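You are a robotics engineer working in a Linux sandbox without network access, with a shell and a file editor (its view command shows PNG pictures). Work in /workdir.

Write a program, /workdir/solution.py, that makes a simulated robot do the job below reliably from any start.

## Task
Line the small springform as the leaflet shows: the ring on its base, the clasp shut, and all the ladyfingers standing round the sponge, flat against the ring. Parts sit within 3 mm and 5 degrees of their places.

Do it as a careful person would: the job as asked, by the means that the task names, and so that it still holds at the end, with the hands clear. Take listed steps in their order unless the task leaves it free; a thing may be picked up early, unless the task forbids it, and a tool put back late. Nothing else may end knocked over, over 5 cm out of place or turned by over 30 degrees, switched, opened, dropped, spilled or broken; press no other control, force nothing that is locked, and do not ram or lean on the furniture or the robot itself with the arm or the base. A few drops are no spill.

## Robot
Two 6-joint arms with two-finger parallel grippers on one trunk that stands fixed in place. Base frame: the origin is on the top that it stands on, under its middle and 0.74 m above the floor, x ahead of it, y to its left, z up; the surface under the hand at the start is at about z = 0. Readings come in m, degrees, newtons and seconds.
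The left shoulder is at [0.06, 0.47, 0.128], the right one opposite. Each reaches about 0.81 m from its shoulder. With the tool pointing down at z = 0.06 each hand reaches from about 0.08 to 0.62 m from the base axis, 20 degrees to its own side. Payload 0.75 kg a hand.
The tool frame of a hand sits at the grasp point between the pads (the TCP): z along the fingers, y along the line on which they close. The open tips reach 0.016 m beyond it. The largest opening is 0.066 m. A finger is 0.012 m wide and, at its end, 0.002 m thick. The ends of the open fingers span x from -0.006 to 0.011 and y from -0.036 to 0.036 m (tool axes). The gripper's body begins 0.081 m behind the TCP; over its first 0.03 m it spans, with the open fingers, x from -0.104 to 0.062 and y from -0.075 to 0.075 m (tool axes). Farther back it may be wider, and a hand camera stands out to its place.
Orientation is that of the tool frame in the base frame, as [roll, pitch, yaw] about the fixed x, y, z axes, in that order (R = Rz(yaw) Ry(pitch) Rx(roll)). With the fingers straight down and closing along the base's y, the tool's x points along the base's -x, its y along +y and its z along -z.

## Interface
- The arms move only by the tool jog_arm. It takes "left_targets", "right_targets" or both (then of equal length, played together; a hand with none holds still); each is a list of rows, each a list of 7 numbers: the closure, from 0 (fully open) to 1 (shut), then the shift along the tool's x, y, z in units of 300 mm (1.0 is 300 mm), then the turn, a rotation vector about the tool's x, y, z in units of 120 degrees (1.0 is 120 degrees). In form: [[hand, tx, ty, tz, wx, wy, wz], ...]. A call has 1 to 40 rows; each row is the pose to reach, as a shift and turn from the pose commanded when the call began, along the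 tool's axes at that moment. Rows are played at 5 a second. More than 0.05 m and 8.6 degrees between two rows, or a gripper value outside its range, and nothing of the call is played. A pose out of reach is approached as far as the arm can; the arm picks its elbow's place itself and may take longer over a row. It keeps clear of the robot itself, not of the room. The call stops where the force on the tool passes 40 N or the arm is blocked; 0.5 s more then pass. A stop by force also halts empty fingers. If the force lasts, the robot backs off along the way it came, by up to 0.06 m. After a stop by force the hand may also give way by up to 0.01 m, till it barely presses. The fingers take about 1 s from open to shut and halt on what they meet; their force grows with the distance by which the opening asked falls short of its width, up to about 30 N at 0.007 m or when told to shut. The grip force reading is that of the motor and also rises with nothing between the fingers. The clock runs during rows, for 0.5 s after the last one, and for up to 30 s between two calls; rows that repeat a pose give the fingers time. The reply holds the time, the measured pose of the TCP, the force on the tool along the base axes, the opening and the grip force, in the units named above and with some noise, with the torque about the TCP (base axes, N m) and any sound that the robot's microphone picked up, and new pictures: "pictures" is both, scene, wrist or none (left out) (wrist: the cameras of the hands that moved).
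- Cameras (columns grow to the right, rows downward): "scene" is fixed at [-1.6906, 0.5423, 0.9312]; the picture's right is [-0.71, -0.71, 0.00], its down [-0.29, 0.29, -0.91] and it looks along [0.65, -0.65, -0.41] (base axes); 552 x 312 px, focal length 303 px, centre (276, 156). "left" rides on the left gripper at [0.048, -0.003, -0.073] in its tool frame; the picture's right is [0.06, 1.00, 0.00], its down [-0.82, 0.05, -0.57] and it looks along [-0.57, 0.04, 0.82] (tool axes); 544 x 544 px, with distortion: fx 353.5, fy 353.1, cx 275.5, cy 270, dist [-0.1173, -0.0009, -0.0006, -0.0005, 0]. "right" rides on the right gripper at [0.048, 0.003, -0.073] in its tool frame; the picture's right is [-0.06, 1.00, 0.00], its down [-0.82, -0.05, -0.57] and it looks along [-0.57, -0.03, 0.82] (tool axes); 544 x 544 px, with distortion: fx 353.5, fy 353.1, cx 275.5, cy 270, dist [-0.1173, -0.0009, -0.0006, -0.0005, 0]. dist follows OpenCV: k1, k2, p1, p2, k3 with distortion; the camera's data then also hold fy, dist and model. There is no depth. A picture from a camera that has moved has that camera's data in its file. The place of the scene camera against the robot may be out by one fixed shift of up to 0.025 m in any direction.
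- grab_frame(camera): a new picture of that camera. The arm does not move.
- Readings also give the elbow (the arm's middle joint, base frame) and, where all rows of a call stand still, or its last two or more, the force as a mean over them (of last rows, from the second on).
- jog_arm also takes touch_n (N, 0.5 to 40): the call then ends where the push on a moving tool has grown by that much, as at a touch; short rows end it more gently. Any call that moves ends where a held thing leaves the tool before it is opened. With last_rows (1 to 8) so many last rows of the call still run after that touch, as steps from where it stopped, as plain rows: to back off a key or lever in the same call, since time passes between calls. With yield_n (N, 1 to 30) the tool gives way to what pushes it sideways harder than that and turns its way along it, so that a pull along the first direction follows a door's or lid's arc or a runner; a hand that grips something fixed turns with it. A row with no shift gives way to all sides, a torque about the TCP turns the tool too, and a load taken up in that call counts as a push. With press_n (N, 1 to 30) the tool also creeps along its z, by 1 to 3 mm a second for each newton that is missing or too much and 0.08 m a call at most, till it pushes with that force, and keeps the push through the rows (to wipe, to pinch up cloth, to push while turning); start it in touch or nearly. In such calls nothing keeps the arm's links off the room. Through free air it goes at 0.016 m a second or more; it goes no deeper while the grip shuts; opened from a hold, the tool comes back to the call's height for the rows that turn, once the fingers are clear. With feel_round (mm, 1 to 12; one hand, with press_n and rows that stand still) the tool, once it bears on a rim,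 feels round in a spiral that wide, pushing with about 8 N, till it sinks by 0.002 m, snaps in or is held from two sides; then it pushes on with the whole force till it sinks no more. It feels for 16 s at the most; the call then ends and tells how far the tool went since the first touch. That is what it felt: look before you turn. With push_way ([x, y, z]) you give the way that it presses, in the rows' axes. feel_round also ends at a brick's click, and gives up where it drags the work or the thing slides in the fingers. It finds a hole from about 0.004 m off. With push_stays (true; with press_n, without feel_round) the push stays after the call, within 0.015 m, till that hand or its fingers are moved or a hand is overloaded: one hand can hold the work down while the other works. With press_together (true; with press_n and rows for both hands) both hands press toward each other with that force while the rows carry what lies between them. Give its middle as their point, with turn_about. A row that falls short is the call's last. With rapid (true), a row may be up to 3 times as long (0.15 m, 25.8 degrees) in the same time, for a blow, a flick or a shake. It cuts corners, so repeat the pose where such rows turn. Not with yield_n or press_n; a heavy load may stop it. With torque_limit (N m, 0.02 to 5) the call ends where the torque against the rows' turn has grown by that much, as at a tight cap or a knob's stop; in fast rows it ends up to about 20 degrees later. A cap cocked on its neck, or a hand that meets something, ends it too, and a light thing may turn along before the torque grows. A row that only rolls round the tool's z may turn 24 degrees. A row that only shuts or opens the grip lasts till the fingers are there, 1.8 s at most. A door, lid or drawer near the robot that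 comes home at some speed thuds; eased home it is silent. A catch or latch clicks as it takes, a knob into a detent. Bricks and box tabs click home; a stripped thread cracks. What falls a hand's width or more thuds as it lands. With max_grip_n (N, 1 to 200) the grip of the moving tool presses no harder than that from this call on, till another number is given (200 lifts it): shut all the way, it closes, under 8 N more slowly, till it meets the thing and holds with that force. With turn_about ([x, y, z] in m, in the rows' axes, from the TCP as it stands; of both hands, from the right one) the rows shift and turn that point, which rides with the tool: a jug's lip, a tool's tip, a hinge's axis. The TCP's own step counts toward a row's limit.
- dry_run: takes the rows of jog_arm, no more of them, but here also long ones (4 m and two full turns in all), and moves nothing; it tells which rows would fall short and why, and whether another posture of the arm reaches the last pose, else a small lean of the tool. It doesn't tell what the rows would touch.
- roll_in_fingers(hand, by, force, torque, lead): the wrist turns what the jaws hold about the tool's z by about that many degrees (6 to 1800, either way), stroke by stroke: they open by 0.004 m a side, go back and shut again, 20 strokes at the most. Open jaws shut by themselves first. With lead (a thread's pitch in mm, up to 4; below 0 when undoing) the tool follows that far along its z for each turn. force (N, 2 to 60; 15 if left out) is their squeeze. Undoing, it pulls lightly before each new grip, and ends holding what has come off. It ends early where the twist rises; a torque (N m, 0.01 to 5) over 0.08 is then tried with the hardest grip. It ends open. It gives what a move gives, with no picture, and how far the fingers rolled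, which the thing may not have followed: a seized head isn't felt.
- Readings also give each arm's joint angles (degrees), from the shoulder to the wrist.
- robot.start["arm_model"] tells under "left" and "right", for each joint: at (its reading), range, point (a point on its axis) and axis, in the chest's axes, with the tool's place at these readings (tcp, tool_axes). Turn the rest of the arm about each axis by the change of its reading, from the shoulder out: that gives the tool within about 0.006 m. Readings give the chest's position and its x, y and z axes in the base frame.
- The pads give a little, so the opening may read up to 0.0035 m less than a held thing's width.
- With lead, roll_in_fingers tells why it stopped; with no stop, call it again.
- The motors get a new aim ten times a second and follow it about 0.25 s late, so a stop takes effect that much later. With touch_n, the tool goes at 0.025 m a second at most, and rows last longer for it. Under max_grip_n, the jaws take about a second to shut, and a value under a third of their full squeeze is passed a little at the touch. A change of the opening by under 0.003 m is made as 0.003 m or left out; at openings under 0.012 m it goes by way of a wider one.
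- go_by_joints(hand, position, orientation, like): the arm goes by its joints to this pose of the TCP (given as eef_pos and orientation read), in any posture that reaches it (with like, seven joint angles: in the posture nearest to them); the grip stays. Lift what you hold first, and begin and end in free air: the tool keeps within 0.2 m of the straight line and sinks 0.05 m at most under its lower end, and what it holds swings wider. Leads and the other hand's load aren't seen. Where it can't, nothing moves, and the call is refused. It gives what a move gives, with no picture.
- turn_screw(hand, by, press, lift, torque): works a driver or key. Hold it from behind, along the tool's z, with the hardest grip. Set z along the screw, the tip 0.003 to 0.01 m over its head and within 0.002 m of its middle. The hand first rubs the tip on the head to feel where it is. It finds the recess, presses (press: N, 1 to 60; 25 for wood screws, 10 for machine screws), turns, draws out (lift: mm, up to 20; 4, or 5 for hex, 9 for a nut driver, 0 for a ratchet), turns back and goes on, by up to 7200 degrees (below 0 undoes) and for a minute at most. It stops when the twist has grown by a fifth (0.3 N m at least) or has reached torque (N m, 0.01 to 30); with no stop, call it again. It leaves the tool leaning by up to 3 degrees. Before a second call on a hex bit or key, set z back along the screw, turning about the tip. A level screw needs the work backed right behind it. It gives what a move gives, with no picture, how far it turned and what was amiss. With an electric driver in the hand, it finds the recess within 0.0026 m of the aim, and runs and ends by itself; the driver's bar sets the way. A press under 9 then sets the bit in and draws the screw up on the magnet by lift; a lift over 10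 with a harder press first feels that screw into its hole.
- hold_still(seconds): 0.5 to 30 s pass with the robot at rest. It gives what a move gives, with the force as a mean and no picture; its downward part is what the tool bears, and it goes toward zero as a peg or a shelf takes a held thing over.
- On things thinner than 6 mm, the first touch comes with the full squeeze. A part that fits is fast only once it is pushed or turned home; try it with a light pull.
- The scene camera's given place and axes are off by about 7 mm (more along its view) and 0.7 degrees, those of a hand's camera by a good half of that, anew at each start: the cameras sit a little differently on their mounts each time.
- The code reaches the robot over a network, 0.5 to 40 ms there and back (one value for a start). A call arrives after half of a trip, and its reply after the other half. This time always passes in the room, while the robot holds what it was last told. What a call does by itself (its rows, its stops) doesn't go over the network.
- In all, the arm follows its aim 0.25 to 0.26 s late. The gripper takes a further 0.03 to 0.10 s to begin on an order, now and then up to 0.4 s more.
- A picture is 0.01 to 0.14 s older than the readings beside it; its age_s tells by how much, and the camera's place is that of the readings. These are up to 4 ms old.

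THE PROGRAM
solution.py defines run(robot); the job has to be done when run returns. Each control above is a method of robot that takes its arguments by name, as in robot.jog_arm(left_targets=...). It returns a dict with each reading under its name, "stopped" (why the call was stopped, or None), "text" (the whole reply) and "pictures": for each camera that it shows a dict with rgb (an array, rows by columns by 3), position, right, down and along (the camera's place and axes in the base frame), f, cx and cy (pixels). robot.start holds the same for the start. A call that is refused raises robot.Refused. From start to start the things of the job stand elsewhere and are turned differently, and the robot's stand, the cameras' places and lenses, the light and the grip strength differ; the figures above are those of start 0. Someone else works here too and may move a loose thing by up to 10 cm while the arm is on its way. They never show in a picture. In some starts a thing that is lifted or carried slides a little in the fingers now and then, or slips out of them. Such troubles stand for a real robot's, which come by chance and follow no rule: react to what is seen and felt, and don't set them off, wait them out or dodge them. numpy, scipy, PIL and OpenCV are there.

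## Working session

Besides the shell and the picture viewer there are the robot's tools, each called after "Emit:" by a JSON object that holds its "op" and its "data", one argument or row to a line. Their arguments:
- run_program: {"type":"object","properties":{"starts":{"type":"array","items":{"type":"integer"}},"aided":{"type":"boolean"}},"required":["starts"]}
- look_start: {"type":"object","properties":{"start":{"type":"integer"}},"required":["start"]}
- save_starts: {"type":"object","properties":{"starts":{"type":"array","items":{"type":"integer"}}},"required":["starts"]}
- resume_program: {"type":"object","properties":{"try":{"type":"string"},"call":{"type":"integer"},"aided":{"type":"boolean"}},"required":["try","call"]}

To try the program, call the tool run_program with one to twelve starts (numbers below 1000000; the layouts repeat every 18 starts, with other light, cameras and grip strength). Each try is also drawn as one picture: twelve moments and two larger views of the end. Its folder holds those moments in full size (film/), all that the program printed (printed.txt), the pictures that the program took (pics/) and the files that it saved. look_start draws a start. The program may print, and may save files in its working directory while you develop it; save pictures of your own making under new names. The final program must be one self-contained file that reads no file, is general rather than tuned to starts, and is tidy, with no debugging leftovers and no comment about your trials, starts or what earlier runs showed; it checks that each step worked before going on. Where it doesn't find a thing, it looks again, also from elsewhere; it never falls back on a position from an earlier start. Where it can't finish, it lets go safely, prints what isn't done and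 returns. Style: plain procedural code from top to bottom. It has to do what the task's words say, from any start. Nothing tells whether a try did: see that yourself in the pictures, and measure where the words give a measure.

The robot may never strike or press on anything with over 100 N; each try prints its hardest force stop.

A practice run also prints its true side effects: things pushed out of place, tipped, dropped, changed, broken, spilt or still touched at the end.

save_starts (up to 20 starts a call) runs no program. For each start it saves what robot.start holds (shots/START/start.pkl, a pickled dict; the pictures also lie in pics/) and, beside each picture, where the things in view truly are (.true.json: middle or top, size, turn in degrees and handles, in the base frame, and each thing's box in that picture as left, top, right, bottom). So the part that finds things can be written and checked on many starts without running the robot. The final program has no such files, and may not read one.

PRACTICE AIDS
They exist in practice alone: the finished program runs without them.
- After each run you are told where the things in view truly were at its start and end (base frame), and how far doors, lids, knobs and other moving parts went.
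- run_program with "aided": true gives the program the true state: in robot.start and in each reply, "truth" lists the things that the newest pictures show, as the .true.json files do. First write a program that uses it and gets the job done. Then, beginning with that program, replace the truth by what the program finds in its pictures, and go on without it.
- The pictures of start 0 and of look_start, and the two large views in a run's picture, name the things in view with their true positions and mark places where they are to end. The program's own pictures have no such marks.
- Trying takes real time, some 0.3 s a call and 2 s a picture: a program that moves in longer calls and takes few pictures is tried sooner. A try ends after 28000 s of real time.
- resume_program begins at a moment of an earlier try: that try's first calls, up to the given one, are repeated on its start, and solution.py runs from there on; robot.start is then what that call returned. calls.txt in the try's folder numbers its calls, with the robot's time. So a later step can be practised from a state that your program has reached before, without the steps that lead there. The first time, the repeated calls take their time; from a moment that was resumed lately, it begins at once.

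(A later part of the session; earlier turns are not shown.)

```bash
cd /workdir/dev && cat p2_vision.py
```

```text
# ---------------------------------------------------------------- outlines of the parts
# An outline is a list of (points, tangents, colour) in the part's own frame, seen from the eye.
# It runs anticlockwise round the part; colour weighs red, green and blue so that their sum rises
# on the way out of the part. ANY accepts every change.

WARMER, COOLER, LESS_BLUE = (1, 0, -1), (-1, 0, 1), (0.65, 0, -1)
DARKER, LIGHTER, ANY = (-1, 0, 0.3), (0.5, 0.5, 0), (0, 0, 0)


def circle(radius, z, count):
    angle = np.arange(count) * 2 * np.pi / count
    return (np.c_[radius * np.cos(angle), radius * np.sin(angle), np.full(count, float(z))],
            np.c_[-np.sin(angle), np.cos(angle), np.zeros(count)])


def arc(eye, radius, z, colour, facing=(-9, 9), rounding=0.0):
    """The part of a round edge over which the eye leans outward by a slope within facing."""
    points, tangents = circle(radius, z, 150 if eye[2] > 140 else 300)
    slope = (points[:, :2] @ eye[:2] / radius - radius) / max(eye[2] - z, 1)
    keep = (slope > facing[0]) & (slope <= facing[1])
    points = points + rounding * unit(np.cross(tangents, eye - points))
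    return points[keep], tangents[keep], colour


def line(begin, end, count, colour, inset=0.05):
    begin, end = np.array(begin, float), np.array(end, float)
    part = np.linspace(inset, 1 - inset, count)[:, None]
    return begin + part * (end - begin), np.tile(unit(end - begin), (count, 1)), colour


def base_outline(eye):
    edges = [arc(eye, FLANGE_RADIUS, FLANGE_TOP - 0.3, WARMER, (-9, 0)), arc(eye, FLANGE_RADIUS, 1.4, WARMER, (0, 9)),
             arc(eye, SPONGE_RADIUS - 6.2, SPONGE_TOP - 4.6, COOLER, (-9, -0.05), 6.5)]
    if not parent.get("ring"):
        edges.append(arc(eye, SPONGE_RADIUS, FLOOR_TOP + 1.5, COOLER, (0.05, 9)))
    return edges


def ring_outline(eye):
    top = RING_HEIGHT - 1.2
    edges = [arc(eye, BEAD_RADIUS, top, WARMER, (-9, -0.15), BEAD), arc(eye, BEAD_RADIUS, top, ANY, (-0.15, 0.08), BEAD),
             arc(eye, BEAD_RADIUS, top, ANY, (-0.1, 9), -BEAD)]
    if parent.get("ring") != "base":
        edges += [arc(eye, RING_INSIDE, 0, DARKER, (-9, -0.19)), arc(eye, RING_INSIDE + 1.7, 0.5, LIGHTER, (0.2, 9))]
    return edges


def lever_outline():
    bar = [((10, 0.1), (41, 0.1), 8), ((39, 2.7), (6, 2.7), 10)]
    tab = [((42, 1.3), (48.7, 1.3), 3), ((48.7, 1.3), (48.7, 5.3), 5), ((48.7, 5.3), (41, 5.3), 4), ((41, 5.3), (41, 3.3), 2)]
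    return [line((*begin, z), (*end, z), count, LESS_BLUE, 0.15 if count > 5 else 0.3)
            for sides, z in ((bar, 9), (tab, 8.3)) for begin, end, count in sides]


def rack_outline(eye):
    corners = np.array([(1, -1), (1, 1), (-1, 1), (-1, -1), (1, -1)]) * RACK_HALF
    edges = []
    for begin, end in zip(corners, corners[1:]):
        along = end - begin
        slope = unit(np.array([along[1], -along[0]])) @ (eye[:2] - begin) / eye[2]
        z = 0 if slope > 0 else RACK_FLOOR
        points, tangents, colour = line((*begin, z), (*end, z), int(np.linalg.norm(along) / 4), WARMER, 0.02)
        above = points[:, :2] + (eye - points)[:, :2] * (SOCKET_TOP - z) / (eye[2] - z)
        keep = ~np.all(np.abs(above[:, None] - SOCKETS) < (14, 19.5), axis=2).any(axis=1)
        edges.append((points[keep], tangents[keep], colour))
    return edges


def sockets_outline():
    corners = np.array([(7, -16), (7, 16), (-7, 16), (-7, -16), (7, -16)])
    return [line((*begin, SOCKET_TOP), (*end, SOCKET_TOP), 2, ANY, 0.3)
            for socket in SOCKETS for begin, end in zip(corners + socket, corners[1:] + socket)]


def biscuit_mesh():
    cap, angle = np.meshgrid(np.linspace(0, np.pi / 2, 8), (np.arange(40) + 0.5) * np.pi / 20)
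    across = [np.sign(part) * np.abs(part) ** 0.855 for part in (np.cos(angle), np.sin(angle))]
    end = np.stack([(9.9 + 4.1 * np.cos(cap)) * across[0], (3.4 + 1.68 * np.cos(cap)) * across[1],
                    28.2 + 11.8 * np.sin(cap)], -1).reshape(-1, 3)
    return np.vstack([end, end * (1, 1, -1)])


BISCUIT_MESH = biscuit_mesh()


def biscuit_outline(name, eye):
    toward = unit(eye)
    right = unit(np.cross((0.3, 0.9, 0.1), toward))
    rays = BISCUIT_MESH - eye
    seen = np.c_[rays @ right, rays @ np.cross(toward, right)] / -(rays @ toward)[:, None]
    hull = cv2.convexHull((seen * 1000).astype(np.float32), returnPoints=False)[:, 0]
    hull = np.r_[hull, hull[0]]
    run = np.r_[0, np.cumsum(np.linalg.norm(np.diff(seen[hull], axis=0), axis=1))]
    count = int(np.clip(run[-1] * 110, 40, 120))
    where = np.interp((np.arange(count) + 0.5) / count * run[-1], run, np.arange(len(hull)))
    begin, end = BISCUIT_MESH[hull[where.astype(int)]], BISCUIT_MESH[hull[where.astype(int) + 1]]
    points = begin + (where % 1)[:, None] * (end - begin)
    points[:, :2] *= 1 - 0.057 * np.maximum(0, 1 - (points[:, 2:] / 30) ** 2)
    keep = points[:, 2] > (-18 if parent[name] == "rack" else -50)
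    return [(points[keep], unit(end - begin)[keep], ANY)]


def finger_corners(hand, side):
    """Along a finger's outline: up its ridge, the ridge's end, both ends of the tip, up its far edge."""
    corners = np.array([(13.7, 13.1, -9.8), (9.05, 1.2, 15.2), (9.05, 0, 15.2), (-1.05, 0, 15.2), (-15.4, 3.9, -24.8)])
    return (corners + (0, width[hand] / 2, 0)) * (1, side, 1)


def fingers_outline(hand):
    edges = []
    for side in (1, -1):
        corners = finger_corners(hand, side)
        edges += [line(*corners[[k, k + 1][::side]], 14, LIGHTER, 0.12) for k in (0, 2, 3)]
    return edges


def outline(name, eye):
    if name in BISCUITS:
        return biscuit_outline(name, eye)
    if name.endswith("fingers"):
        return fingers_outline(parent[name])
    if name == "lever":
        return lever_outline()
    if name == "rack":
        return rack_outline(eye) + sockets_outline()
    return base_outline(eye) if name == "base" else ring_outline(eye)


def solids(name):
    """Upright oval tubes that block the view: half axes, bottom, top and the share that is hollow."""
    if name in BISCUITS:
        return [(15.5, 6.3, -40, 41, 0)]
    if name == "ring":
        return [(65.5, 65.5, 0, RING_HEIGHT + 0.5, 0.92)]
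    if name == "base":
        return [(49, 49, 0, SPONGE_TOP, 0)]
    return []


def own_solids(name):
    return {"ring": [(62.6, 62.6, 1, RING_HEIGHT - 4, 0.99)], "base": [(47.3, 47.3, 0, 24, 0), (60, 60, 0, 9, 0)]}.get(name, [])


def blocked(eye, points, solid):
    half_x, half_y, bottom, top, hollow = solid
    rise = eye[2] - points[:, 2] + 1e-6
    ends = np.clip(np.sort([(bottom - points[:, 2]) / rise, (top - points[:, 2]) / rise], axis=0), 0, 1)
    start, ray = points[:, :2] / (half_x, half_y), (eye - points)[:, :2] / (half_x, half_y)
    nearest = np.clip(-np.sum(start * ray, 1) / (np.sum(ray * ray, 1) + 1e-9), *ends)
    least, first, last = (np.linalg.norm(start + part[:, None] * ray, axis=1) for part in (nearest, *ends))
    return (ends[1] > ends[0]) & (least < 1) & (np.maximum(first, last) > hollow)


# ---------------------------------------------------------------- pictures

def picture_pose(picture):
    turn = Rotation.from_matrix(np.c_[picture["right"], picture["down"], picture["along"]])
    return pose(np.array(picture["position"]) * 1000, turn.as_rotvec())


def project(view, points):
    """The pixels of points that are given in the camera's axes."""
    x, y = np.moveaxis(points[..., :2] / np.maximum(points[..., 2:], 1), -1, 0).clip(-3, 3)
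    k1, k2, p1, p2, k3 = view["dist"]
    square = np.minimum(x * x + y * y, 2.2)
    scale = 1 + square * (k1 + square * (k2 + square * k3))
    return np.stack([view["cx"] + view["f"] * (x * scale + 2 * p1 * x * y + p2 * (square + 2 * x * x)),
                     view["cy"] + view["fy"] * (y * scale + 2 * p2 * x * y + p1 * (square + 2 * y * y))], -1)


def sample(image, pixels):
    grid = pixels.reshape(len(pixels), -1, 2).astype(np.float32)
    return cv2.remap(image, grid, None, cv2.INTER_LINEAR).reshape(pixels.shape[:-1] + image.shape[2:])


def in_camera(view, name, state=belief):
    return inverse(camera_pose(view["hand"], state)) @ place_of(name, state)


def clear_part(view, fingers=True):
    """A mask of the picture without its border and the fingers."""
    mask = np.zeros(view["rgb"].shape[:2], np.uint8)
    mask[4:-4, 4:-4] = 1
    for side in (1, -1) if fingers else ():
        corners = finger_corners(view["hand"], side)
        back = np.linspace(0, 1, 8)[:, None]
        edge = np.vstack([corners[1] + 2.7 * back[::-1] * (corners[0] - corners[1]), corners[2],
                          corners[3] + 1.9 * back * (corners[4] - corners[3]), (-25, 90 * side, -60)])
        polygon = [project(view, apply(in_camera(view, view["hand"]), edge)).astype(np.int32)]
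        cv2.fillPoly(mask, polygon, 0)
        cv2.polylines(mask, polygon, True, 0, 9)
    return mask


def return_to(view, fading=0.0):
    """Take the arm to stand as it did for this picture. The further it has moved, the less its slack is known."""
    hand = view["hand"]
    joints[hand] = backward(hand, picture_pose(view) @ inverse(mount[hand]))
    kept = np.exp(-np.linalg.norm(joints[hand] - last_look[hand]) / (40 * DEG) - fading)
    slack = INDEX[hand][SLACK]
    belief[slack] *= kept
    spread[slack, :] *= kept
    spread[:, slack] *= kept
    spread[slack, slack] += (1 - kept ** 2) * SLACK_SIGMA ** 2
    last_look[hand] = joints[hand]
    return view


def view_of(picture, hand):
    """Make a picture ready for matching."""
    view = return_to(dict(picture, hand=hand, image=picture["rgb"].astype(np.float32)), 0.02)
    warmth = cv2.blur(view["image"] @ np.float32(WARMER), (5, 1))
    view["grain"] = 0.74 * np.median(np.abs(warmth[2:] - warmth[:-2])) + 0.05
    view["clear"] = clear_part(view)
    return view


def look(robot, hand):
    return view_of(robot.grab_frame(camera=hand)["pictures"][hand], hand)


def visible_outline(view, name):
    """The points, tangents and colours of a thing's outline that nothing hides."""
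    frame, place = in_camera(view, name), place_of(name)
    eye = inverse(frame)[:3, 3]
    edges = outline(name, eye)
    points, tangents = (np.vstack([edge[k] for edge in edges]) for k in (0, 1))
    colours = np.vstack([np.tile(edge[2], (len(edge[0]), 1)) for edge in edges])
    pixels = project(view, apply(frame, points))
    if name.endswith("fingers"):
        keep = sample(clear_part(view, fingers=False), pixels) > 0
    else:
        keep = (sample(view["clear"], pixels) > 0) & (apply(frame, points)[:, 2] > 20)
        for other in parent:
            into = inverse(place_of(other)) @ place
            for solid in own_solids(name) if other == name else solids(other):
                keep &= ~blocked(apply(into, eye), apply(into, points), solid)
    return points[keep], tangents[keep], colours[keep]


def visible_edges(view, name):
    """A thing's outline in the picture: pixels, outward normals, colours, pixels per mm, and how
    far each point moves along its normal when the thing shifts and turns."""
    pieces = [visible_outline(view, name)]
    for rider in riders(name)[1:] if name == "rack" else ():
        into = relative(rider, name)
        points, tangents, colours = (part[::2] for part in visible_outline(view, rider))
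        pieces.append((apply(into, points), tangents @ into[:3, :3].T, colours))
    points, tangents, colours = (np.vstack(part) for part in zip(*pieces))
    frame = in_camera(view, name)
    pixels = project(view, apply(frame, points))
    shifts = np.stack([project(view, apply(frame, points + step)) - pixels for step in np.eye(3) * 0.01], 1) / 0.01
    along = unit(np.einsum("nk,nkp->np", tangents, shifts))
    normals = np.c_[-along[:, 1], along[:, 0]]
    slopes = np.einsum("nkp,np->nk", shifts, normals)
    return pixels, normals, colours, np.linalg.norm(slopes, axis=1), np.c_[slopes, np.cross(points, slopes)]


def contrast(change):
    return np.hypot(0.65 * change.mean(-1), change @ WARMER)


def edge_profiles(view, pixels, normals, colours, reach):
    """Offsets along the normals, and how sharply the colour changes at each; over 1 is an edge."""
    offsets = np.arange(-reach - 1, reach + 1.1, 0.5)
    across = pixels[:, None] + offsets[:, None] * normals[:, None]
    along = (normals[:, ::-1] * (1, -1))[:, None]
    shades = np.mean([sample(view["image"], (across + step * along).clip(0, len(view["image"]) - 1))
                      for step in (-2.4, -1.2, 0, 1.2, 2.4)], 0)
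    change = (shades[:, 4:] - shades[:, :-4]) / 2
    strength = np.where(colours.any(1)[:, None], np.einsum("nsc,nc->ns", change, colours).clip(0), contrast(change))
    return offsets[2:-2], strength / (2.0 * view["grain"] + 0.008 * shades[:, 2:-2].mean(2))


def nearest_edges(view, pixels, normals, colours, reach):
    """How far off each point's edge lies, and whether it has one."""
    offsets, strength = edge_profiles(view, pixels, normals, colours, reach + 0.5)
    before, middle, after = strength[:, :-2], strength[:, 1:-1], strength[:, 2:]
    peaks = (middle >= before) & (middle > after) & (middle > 1)
    best = np.arange(len(pixels)), np.argmax(peaks * middle * np.exp(-(offsets[1:-1] / reach) ** 2), 1)
    fraction = (before - after)[best] / np.minimum((before - 2 * middle + after)[best], -1e-6)
    return offsets[1:-1][best[1]] + 0.25 * fraction.clip(-1, 1), peaks[best]


def best_guess(view, edges, doubt):
    """Of many poses within the doubt, the one whose outline lies on the most edges."""
    pixels, normals, colours, _, slopes = edges
    sigma = np.sqrt(np.einsum("ni,ij,nj->n", slopes, doubt, slopes).max())
    if sigma < 2:
        return np.zeros(6)
    reach = int(min(3 * sigma + 2, 70))
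    offsets, strength = edge_profiles(view, pixels, normals, colours, reach)
    root, dice, best = np.linalg.cholesky(doubt + 1e-12 * np.eye(6)), np.random.default_rng(0), np.zeros((1, 6))
    for scatter in (1.2, 0.5, 0.25, 0.12):
        blur = max(1.0, 0.4 * sigma * scatter)
        merit = cv2.GaussianBlur(strength ** 2 / (strength ** 2 + 4), (int(blur * 3) * 2 + 1, 1), blur)
        tries = np.resize(best, (1500, 6)) + scatter * dice.standard_normal((1500, 6))
        where = np.rint(2 * (tries @ root.T @ slopes.T + reach)).astype(int).clip(0, len(offsets) - 1)
        score = merit[np.arange(len(pixels)), where].mean(1) * np.exp(-0.01 * np.sum(tries ** 2, 1))
        best = tries[np.argsort(-score)[:20]]
    return root @ best[0]


def fit(view, name, share=0.6, least=12, within=40.0):
    """Match a thing's outline to the picture, seeking it within about so many mm. If that share of
    the outline lies on edges, update the belief and return the share, else return 0."""
    edges = visible_edges(view, name)
    if len(edges[0]) < least:
        return 0
    before, back = belief.copy(), inverse(in_camera(view, name))
    effect = np.zeros((6, len(belief)))
    for part in {view["hand"], *carriers(name)}:
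        for k in INDEX[part]:
            change = back @ in_camera(view, name, belief + 1e-5 * (np.arange(len(belief)) == k))
            effect[:, k] = change[[0, 1, 2, 2, 0, 1], [3, 3, 3, 1, 2, 0]] / 1e-5
    gain = spread @ effect.T
    doubt = effect @ gain + 1e-12 * np.eye(6)
    nearby = inverse(inverse(doubt) + np.diag([1, 1, 0, 0, 0, 100 ** 2]) / within ** 2)
    pull = np.linalg.solve(doubt, best_guess(view, edges, (nearby + nearby.T) / 2))
    for reach in (5, 3, 2, 2):
        belief[:] = before + gain @ pull
        pixels, normals, colours, scale, slopes = visible_edges(view, name)
        if len(pixels) < least:
            belief[:] = before
            return 0
        offsets, found = nearest_edges(view, pixels, normals, colours, reach + int(np.median(scale) / 2))
        offsets += slopes @ doubt @ pull
        noise = np.hypot(0.6, 0.3 * scale)
        for tolerance in (reach, reach / 2, reach / 3):
            miss = (offsets - slopes @ doubt @ pull) / noise
            weights = found / noise ** 2 / (1 + (miss / tolerance) ** 2) / max(1, found.sum() / 100)
            information = slopes.T * weights @ slopes
            blend = inverse(np.eye(6) + information @ doubt)
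            pull = blend @ (slopes.T * weights) @ offsets
    on_edges = np.mean(found & (np.abs(miss) < 1.3))
    if on_edges < share or pull @ doubt @ pull > 60:
        belief[:] = before
        return 0
    belief[:] = before + gain @ pull
    spread[:] -= gain @ blend @ information @ gain.T
    spread[:] = (spread + spread.T) / 2
    return on_edges


def search(view, edges, yaws, middle, span):
    """The likeliest poses on the table, within span of the middle, of an outline as seen from above."""
    ticks = np.arange(-span - 130, span + 131, 2.0)
    x, y = np.meshgrid(middle[0] + ticks, middle[1] + ticks)
    edges = [edge for edge in edges if len(edge[0]) and any(edge[2])]
    scores = np.zeros((len(yaws),) + x.shape, np.float32)
    for points, tangents, colour in edges:
        pixels = project(view, apply(in_camera(view, None), np.dstack([x, y, 0 * x + points[:, 2].mean()])))
        shade = cv2.GaussianBlur(sample(view["image"] @ np.float32(colour), pixels), (0, 0), 1)
        rise = np.dstack(np.gradient(shade)[::-1]) * cv2.erode(sample(view["clear"], pixels), np.ones((5, 5)))[..., None]
        rise /= np.linalg.norm(rise, axis=2, keepdims=True) + 4
        for score, yaw in zip(scores, yaws):
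            kernel = np.zeros((131, 131, 2), np.float32)
            cells = np.rint(apply(flat(0, 0, 0, yaw), points) / 2).astype(int) + 65
            np.add.at(kernel, (cells[:, 1], cells[:, 0]), apply(flat(0, 0, 0, yaw - np.pi / 2), tangents)[:, :2])
            score += sum(cv2.filter2D(rise[..., k], -1, kernel[..., k]) for k in (0, 1))
    scores *= (np.hypot(x - middle[0], y - middle[1]) < span) / sum(len(edge[0]) for edge in edges)
    poses = []
    while scores.max() > 0.08 and len(poses) < 3:
        k, row, column = np.unravel_index(scores.argmax(), scores.shape)
        poses.append(flat(x[row, column], y[row, column], 0, yaws[k]))
        scores *= np.hypot(x - x[row, column], y - y[row, column]) > 15
    return poses


def socket_pose(socket, slant=0.0):
    """A ladyfinger in a socket of the rack, leaning by this angle."""
    return flat(*socket, RACK_FLOOR + 10, np.pi / 2) @ pose(turn=(slant, 0, 0)) @ flat(0, 0, BISCUIT_HALF[2] - 10)


def lever_pose(angle):
    """The lever on the ring when it stands open by this angle."""
    return flat(*CLASP_PIVOT, np.pi + angle)


def best_of(views, name, guesses, enough=0.93, **demands):
    """Try several guesses (holder, pose, mm, degrees) at where a thing is, and keep the one that fits best."""
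    memory = best = remember()
    best_share = 0
    for guess in guesses:
        attach(name, *guess)
        for biscuit, socket in zip(BISCUITS, SOCKETS) if name == "rack" and BISCUITS[0] not in parent else ():
            attach(biscuit, "rack", socket_pose(socket), (0.5, 0.5, 0.2), 0.5)
        share = np.mean([fit(return_to(view), name, **demands) for view in views])
        if share > best_share + 0.04:
            best, best_share = remember(), share
        recall(memory)
        if best_share > enough:
            break
    recall(best)
    return best_share


def find_in(view, name, middle, span):
    """Find the base, the ring or the rack anew in this picture."""
    yaws = np.arange(-177, 0, 3) * DEG if name == "rack" else [heading(place_of(name)) if name in parent else -np.pi / 2]
    edges = outline(name, OVERHEAD) + (ring_outline(OVERHEAD) if parent.get("ring") == name else [])
    guesses = [(None, frame, (40, 40, 0.2), (0.05, 0.05, 10)) for frame in search(view, edges, yaws, middle, span)]
    return best_of([view], name, guesses, least=60, within=3)


def find_lever(view, angles):
    """Find the lever, open by one of these angles, anywhere round the ring."""
    edges = lever_outline()
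    points, tangents = (np.vstack([edge[k] for edge in edges]) for k in (0, 1))
    outward = 0.9 * np.cross(tangents, (0, 0, 1))
    yaws = np.arange(-180, 180, 0.5) * DEG
    turns = np.array([flat(0, 0, 0, yaw)[:3, :3].T for yaw in yaws])
    frame, shade, scores = in_camera(view, "ring"), view["image"] @ np.float32(LESS_BLUE), []
    for angle in angles:
        outside, inside = (apply(lever_pose(angle * DEG), points + side * outward) @ turns for side in (1, -1))
        hidden = blocked(inverse(frame)[:3, 3], outside.reshape(-1, 3), solids("ring")[0]).reshape(len(yaws), -1)
        outside, inside = project(view, apply(frame, outside)), project(view, apply(frame, inside))
        rise = (sample(shade, outside) - sample(shade, inside)) * sample(view["clear"], inside) * ~hidden
        scores.append(np.sum(rise / (np.abs(rise) + 12), 1))
    row, column = np.unravel_index(np.argmax(scores), np.shape(scores))
    memory = remember()
    attach("ring", parent["ring"], relative("ring", parent["ring"]) @ flat(0, 0, 0, yaws[column]),
           (1, 1, 0.1) if parent["ring"] else (20, 20, 0.2), (0.05, 0.05, 2))
    attach("lever", "ring", lever_pose(angles[row] * DEG), 0.1, (0.1, 0.1, 2 if len(angles) > 1 else 0.3))
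    if fit(view, "ring", share=0.5, within=0.2) and fit(view, "lever", share=0.75, least=18, within=0.2):
        return True
    recall(memory)
    return False


def clasp_angle():
    return wrap(heading(relative("lever", "ring")) - np.pi)
```

```bash
cd /workdir/dev && cat p3_find.py p4_pan.py
```

```text
# ---------------------------------------------------------------- looking round

def begin(robot):
    """Take the first readings, and learn from the fingers how the cameras sit."""
    belief[:], spread[:] = 0, 0
    parent.clear()
    take_readings(robot.start)
    for hand in HANDS:
        picture = robot.start["pictures"][hand]
        spread[INDEX[hand], INDEX[hand]] = ARM_SIGMA ** 2
        mount[hand] = inverse(forward(hand, joints[hand])) @ picture_pose(picture)
        last_look[hand], opening[hand], sag[hand] = joints[hand], FULL_OPENING, JOINT_SAG
        aim[hand] = forward(hand, joints[hand] - JOINT_SAG)
        attach(hand + " fingers", hand, np.eye(4), 0.1, 0.1)
        fit(view_of(picture, hand), hand + " fingers")


def need(condition, complaint):
    if not condition:
        raise Trouble(complaint)


def spot(name):
    return place_of(name)[:3, 3]


def held_by(hand):
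    return next((name for name in ["ring"] + BISCUITS if parent.get(name) == hand), None)


def standing_in(holder):
    return [name for name in BISCUITS if parent.get(name) == holder]


def still_holds(hand):
    return width[hand] > (0.8 if held_by(hand) == "ring" else 6.5)


def take_hold(name, hand, frame, mm, degrees):
    """Note that the fingers have shut on a thing, which sits about so in them."""
    taken_at[hand] = tool_pose(hand)
    attach(name, hand, frame, 0.1, 0.1)
    loosen(name, mm, degrees, inverse(frame))
    need(still_holds(hand), "the %s is not between the fingers" % name)


def lose(name):
    """Note that a thing now lies somewhere under the place where it last was."""
    attach(name, None, flat(*spot(name)[:2], 0, heading(place_of(name))), 30, 10)


def gentle_squeeze():
    """The force for a ladyfinger, which goes by the grippers' strength as felt on the ring."""
    return max(full_squeezes) / 4


def within_reach(hand, goal):
    """The goal, drawn toward the shoulder if it is too far off."""
    back = flat(*(5 * unit(shoulder(hand)[:2] - goal[:2, 3])))
    for _ in range(20):
        if np.linalg.norm(wrist_of(hand, reading_for(hand, goal))) < MAX_STRETCH - 2:
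            break
        goal = back @ goal
    return goal


def safe_height(hand):
    return CARRYING_HEIGHT if held_by(hand) in BISCUITS else CRUISING_HEIGHT


def rise(robot, hand, height):
    here = tool_pose(hand)
    if here[2, 3] < height - 8:
        move(robot, hand, within_reach(hand, raised(here, height - here[2, 3])), 15)


def travel(robot, hand, goal, height=None):
    """Go to a pose by way of a height that clears everything on the table; the other hand makes room."""
    other = HANDS[hand == "left"]
    if np.linalg.norm((spot(other) - goal[:3, 3])[:2]) < 280 and abs(spot(other)[1]) < 400:
        park(robot, other)
    height = height or safe_height(hand)
    rise(robot, hand, height)
    if goal[2, 3] < height - 8:
        move(robot, hand, within_reach(hand, raised(goal, height - goal[2, 3])))
    move(robot, hand, goal)


def park(robot, hand):
    travel(robot, hand, pointing_down(290, -440 * SIDE[hand], 230, 0))


def viewpoint(hand, point, distance, yaw, pitches):
    """A tool pose from which the camera sees the point, at the first pitch that the arm allows."""
    for pitch in np.array(pitches) * DEG:
        frame = pointing_down(0, 0, 0, yaw, pitch)
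        frame[:3, 3] = point - apply(frame @ mount[hand], distance * unit(np.array([0, -0.25, 1])))
        frame[2, 3] = max(frame[2, 3], safe_height(hand))
        if in_reach(hand, frame, 4) and np.linalg.norm((frame @ mount[hand])[:2, 3]) > 110:
            return frame
    return None


def look_from(robot, hand, frame):
    rise(robot, hand, safe_height(hand))
    if not held_by(hand):
        opening[hand] = FULL_OPENING
    travel(robot, hand, frame)
    return look(robot, hand)


def viewpoints(hand, point, distance, turns=(0, 35, -35, 70, -70, 100, -100), pitches=FROM_ABOVE):
    """Viewpoints from several sides, first from the arm's own."""
    outward = bearing(point - shoulder(hand))
    frames = [viewpoint(hand, point, distance, outward + turn * DEG, pitches) for turn in turns]
    return [frame for frame in frames if frame is not None]


def find(robot, hand, name):
    """Look for a thing where it last was, then over one part of the table after another."""
    last = [spot(name)[:2]] if name in parent else []
    for x, y in last + SEARCH_PLACES[name]:
        for frame in sorted(viewpoints(hand, np.array([x, y, 0.0]), 330), key=lambda frame: frame[0, 0])[:1]:
            view = look_from(robot, hand, frame)
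            if find_in(view, name, (x, y), 180):
                return view
    raise Trouble("the %s was not found" % name)


def see_pan(view, moved=0.1):
    """Match the ring, the base under it and the ladyfingers in it, allowing that they have moved by
    so many mm, and name what was seen. Ladyfingers hide too much of the ring for it to be matched."""
    parts, lining = carriers("ring")[::-1], standing_in("ring")
    loosen(parts[0], (moved, moved, 0), 0)
    if lining or held_by("right"):
        parts = parts[:1]
    seen = [name for name in parts if fit(view, name, share=0.5, least=20)]
    return seen + [name for name in lining if seen and fit(view, name, share=0.82, least=20)]


def find_clasp(robot, hand, angles, looks=1):
    """Find the ring or the pan anew, and how its clasp is turned, from where the fingers do not hide it."""
    lowest, seen = carriers("ring")[-1], 0
    for attempt in range(4 + looks):
        frames = viewpoints(hand, apply(place_of("ring"), (0, -25 * ("lever" in parent), 30)), 220 if seen else 260)
        need(frames, "the %s is out of the %s camera's sight" % (lowest, hand))
        toward = unit(apply(place_of("ring"), (-20, -70, 0)) - spot("ring"))
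        order = np.argsort([0.06 * k - abs(frame[:3, 0] @ toward + 0.2) for k, frame in enumerate(frames)])
        view = look_from(robot, hand, frames[order[attempt % len(frames)]])
        if not (see_pan(view, 0.1 if seen else 4) or find_in(view, lowest, spot(lowest), 130)):
            view = find(robot, hand, lowest)
        seen += bool(fit(view, "lever", share=0.75, least=24) if seen else find_lever(view, angles))
        if seen == looks:
            break
    need(seen, "the clasp was not found")


def see_held(robot, name, slide=0.2):
    """Look how a thing sits in the fingers. If it is not seen there, it may have slid or swung in them."""
    hand = parent[name]
    view, memory = look(robot, hand), remember()
    need(still_holds(hand), "the %s has slipped out" % name)
    for mm, share in ((slide, 0.7), (3, 0.75), (8, 0.8), (slide, 0.5)):
        loosen(name, (mm / 2, slide / 2, mm), (slide, 2 * mm, slide), relative(hand, name))
        if fit(view, name, share):
            break
        recall(memory)
    return view


# ---------------------------------------------------------------- the ring and its clasp

def pinch(x, y, z, yaw, pitch=0.0):
    """The tool pose that has the middle of the pads at this point."""
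    return pointing_down(x, y, z, yaw, pitch) @ pose((-PAD_MIDDLE, 0, 0))


def wall_grip(azimuth, side, pitch=0.0, radius=RING_INSIDE + 0.7):
    """A pose astride the ring's wall, in the ring's frame."""
    return flat(0, 0, 0, azimuth) @ pinch(radius, 0, WALL_GRIP_HEIGHT, side * np.pi / 2, pitch)


def ring_seat():
    """Where the ring is to sit, with its clasp where the left hand can work it."""
    return flat(*spot("base")[:2], FLANGE_TOP, bearing(shoulder("left") - spot("base")) + 125 * DEG)


def choose_wall_grip(hand, ring_poses, azimuths):
    for pitch in (0, 15, 30):
        for azimuth in azimuths:
            for side in (-1, 1):
                hold = wall_grip(azimuth * DEG, side, pitch * DEG)
                if all(in_reach(hand, raised(ring @ hold, 45), 6) for ring in ring_poses):
                    return hold
    raise Trouble("the ring cannot be taken within the %s arm's reach" % hand)


def come_astride(robot, hold, gap):
    """Bring the left hand's open fingers down on both sides of the ring's wall."""
    opening["left"] = gap
    travel(robot, "left", place_of("ring") @ raised(hold, 45))
    for height in (28, 0):
        need(see_pan(look(robot, "left"), 1), "the ring has been moved")
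        move(robot, "left", place_of("ring") @ raised(hold, height), 8)
    need(relative("left", "ring")[2, 3] < hold[2, 3] + 4, "the fingers did not get down beside the wall")


def see_ring_on_base(robot):
    """Measure from two sides how the ring lies on or against the base."""
    attach("ring", "base", relative("ring", "base"), 7, (8, 8, 2))
    frames = viewpoints("left", spot("ring"), 250, (35, -35), ASLANT)
    for frame in frames:
        view = look_from(robot, "left", frame)
        loosen("base", (1, 1, 0), 0)
        fit(view, "base", share=0.5)
        if not fit(view, "ring"):
            del parent["base"], parent["ring"]
            parent.pop("lever", None)
            raise Trouble("the ring is not seen on the base")


def take_ring(robot):
    if parent.get("ring") != "base":
        find(robot, "left", "ring")
        if np.linalg.norm(spot("ring") - spot("base")) < BEAD_RADIUS + FLANGE_RADIUS:
            see_ring_on_base(robot)
    find_clasp(robot, "left", ANY_ANGLE)
    hold = choose_wall_grip("left", [place_of("ring"), ring_seat()], (-150, -170, -40, 160, -15, 130, 15, 100, 50))
    come_astride(robot, hold, 30)
    need(see_pan(look(robot, "left")), "the ring has been moved")
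    grip(robot, "left", 0)
    need(width["left"] < 6, "the fingers did not shut on the ring's wall")
    take_hold("ring", "left", inverse(hold), (0.4, 0.3, 1), (1, 0.7, 0.7))
    loosen("ring", 0, (0, 0, 2))
    full_squeezes.append(squeeze["left"])


def lower_ring(robot):
    """Carry the ring over the base and lower it, looking at both after each step."""
    rise(robot, "left", WALL_GRIP_HEIGHT + 50)
    see_held(robot, "ring")
    for height in (45, 30, 20, 11, 4, -2):
        held = relative("ring", "left")
        move(robot, "left", raised(ring_seat(), height) @ inverse(held), 15 if height > 40 else 5, held[:3, 3])
        if height > 10 and not fit(see_held(robot, "ring"), "base"):
            find(robot, "left", "base")
            raise Trouble("the base has been moved")
    grip(robot, "left", 18)
    attach("ring", "base", relative("ring", "base"), 2, 2)


def ring_is_seated():
    ring = relative("ring", "base")
    return np.linalg.norm(ring[:3, 3] - (0, 0, FLANGE_TOP)) < 2.5 and lean(ring) < 1.7 * DEG


def set_ring_on_base(robot):
    if "base" not in parent:
        find(robot, "left", "base")
    if parent.get("ring") != "left":
        take_ring(robot)
    lower_ring(robot)
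    see_ring_on_base(robot)
    need(ring_is_seated(), "the ring does not sit on the base")
    sounds.clear()
    ring = relative("ring", "base")
    attach("ring", "base", flat(*ring[:2, 3], FLANGE_TOP, heading(ring)), (0.5, 0.5, 0.1), (0.05, 0.05, 2))


def lever_push(angle, spin):
    """Tool pose and opening with one finger behind the lever and the other just inside the wall."""
    touch = apply(lever_pose(angle), (37, 2.7, 0))
    radius = np.hypot(*touch[:2])
    gap = radius - RING_INSIDE + 5
    return wall_grip(bearing(touch) + 6.5 / radius - spin, 1, 0, radius - gap / 2), gap


def lever_pinch():
    """A pose astride the lever's end and the wall, a little askew for more leverage."""
    end = apply(lever_pose(5 * DEG), (48.7, 5.3, 0))
    return flat(*end[:2], 0, bearing(end) + 10 * DEG) @ pinch(-13, 0, WALL_GRIP_HEIGHT, np.pi / 2)


def swing_lever(robot):
    """Push the lever round till it snaps over. The ring turns along a little, and the hand follows it."""
    start = clasp_angle()
    come_astride(robot, *lever_push(start, -6 * DEG))
    loosen("ring", (1, 1, 0), 0)
    for angle in np.linspace(start, 12 * DEG, 8)[1:]:
        hold, opening["left"] = lever_push(angle, 0.22 * (start - angle))
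        move(robot, "left", place_of("ring") @ hold, 4)
    grip(robot, "left", opening["left"] + 6)


def shut_clasp(robot):
    """Swing the lever to the wall, then pinch its end against the wall till it clicks."""
    find_clasp(robot, "left", ANY_ANGLE)
    for _ in range(3):
        if clasp_angle() > 14 * DEG:
            swing_lever(robot)
            find_clasp(robot, "left", ANY_ANGLE)
    need(clasp_angle() <= 14 * DEG, "the lever did not swing over")
    come_astride(robot, lever_pinch(), 42)
    loosen("ring", (1, 1, 0), 0)
    grip(robot, "left", 0, rows=6)
    grip(robot, "left", 36)
    find_clasp(robot, "left", ANY_ANGLE)
    clicked = any("click" in sound for sound in sounds)
    need(clasp_angle() < (5 if clicked else 1.5) * DEG, "the clasp did not click shut")


# ---------------------------------------------------------------- sliding the pan to the right hand

def room_at(points):
    """How far a pan standing at these points is from the rack and from the robot's post."""
    beside = np.abs((points - spot("rack")[:2]) @ place_of("rack")[:2, :2]) - RACK_HALF
    return np.minimum(np.linalg.norm(beside.clip(0), axis=-1), np.linalg.norm(points, axis=-1) - POST_RADIUS) - FLANGE_RADIUS


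def plan_slide():
    """A way with one bend to a free spot that both hands reach."""
    start = spot("base")[:2]
    grid = np.mgrid[130:341:10, -160:161:10].reshape(2, -1).T.astype(float)
    left, right = (np.linalg.norm(grid - shoulder(hand)[:2], axis=1) for hand in HANDS)
    merit = 4 * room_at(grid).clip(None, 30) - (right - 420).clip(0) - 2 * (left - 570).clip(0)
    goal = grid[np.argmax(merit - 0.05 * np.linalg.norm(grid - start, axis=1))]
    parts = np.linspace(0.1, 1, 10)[:, None, None]
    room = room_at(np.vstack([start + parts * (grid - start), goal + parts * (grid - goal)])).min(0)
    length = np.linalg.norm(grid - start, axis=1) + np.linalg.norm(grid - goal, axis=1)
    return grid[np.argmax(10 * room.clip(None, 30) - length)], goal


def slide_pan(robot):
    """Take the pan by its wall with the left hand and slide it over the table."""
    find_clasp(robot, "left", SHUT)
    park(robot, "right")
    stops = [flat(x, y, FLANGE_TOP - 1, heading(place_of("ring"))) for x, y in plan_slide()]
    nearest = (bearing(shoulder("left") - stops[-1][:3, 3]) - heading(stops[-1])) / DEG
    azimuths = sorted(range(-55, 225, 10), key=lambda azimuth: abs(wrap((azimuth - nearest) * DEG)))
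    come_astride(robot, choose_wall_grip("left", [place_of("ring")] + stops, azimuths), 18)
    grip(robot, "left", 0)
    hold, base = relative("left", "ring"), relative("base", "left")
    try:
        for stop in stops:
            way = (stop @ hold)[:2, 3] - spot("left")[:2]
            for part in np.linspace(1, 0, int(np.linalg.norm(way) / 40) + 2)[1:]:
                move(robot, "left", flat(*(-part * way)) @ stop @ hold, 8)
    finally:
        base = tool_pose("left") @ base
        attach("base", None, flat(*base[:2, 3], 0, heading(base)), (3, 3, 0.2), (0.05, 0.05, 3))
        loosen("ring", (1, 1, 0), 0)
    grip(robot, "left", 18)
    rise(robot, "left", 110)
    need(see_pan(look(robot, "left")), "the pan did not slide along")


def pan_is_handy():
    return np.linalg.norm((spot("base") - shoulder("right"))[:2]) < PAN_REACH


def ready_pan(robot):
    """Bring the pan where the right hand reaches all round it, and measure how it is turned."""
    if "rack" not in parent:
        find(robot, "right", "rack")
    if not pan_is_handy():
        slide_pan(robot)
    park(robot, "left")
    find_clasp(robot, "right", SHUT, looks=3)
    need(pan_is_handy(), "the pan is out of the right hand's reach")
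```

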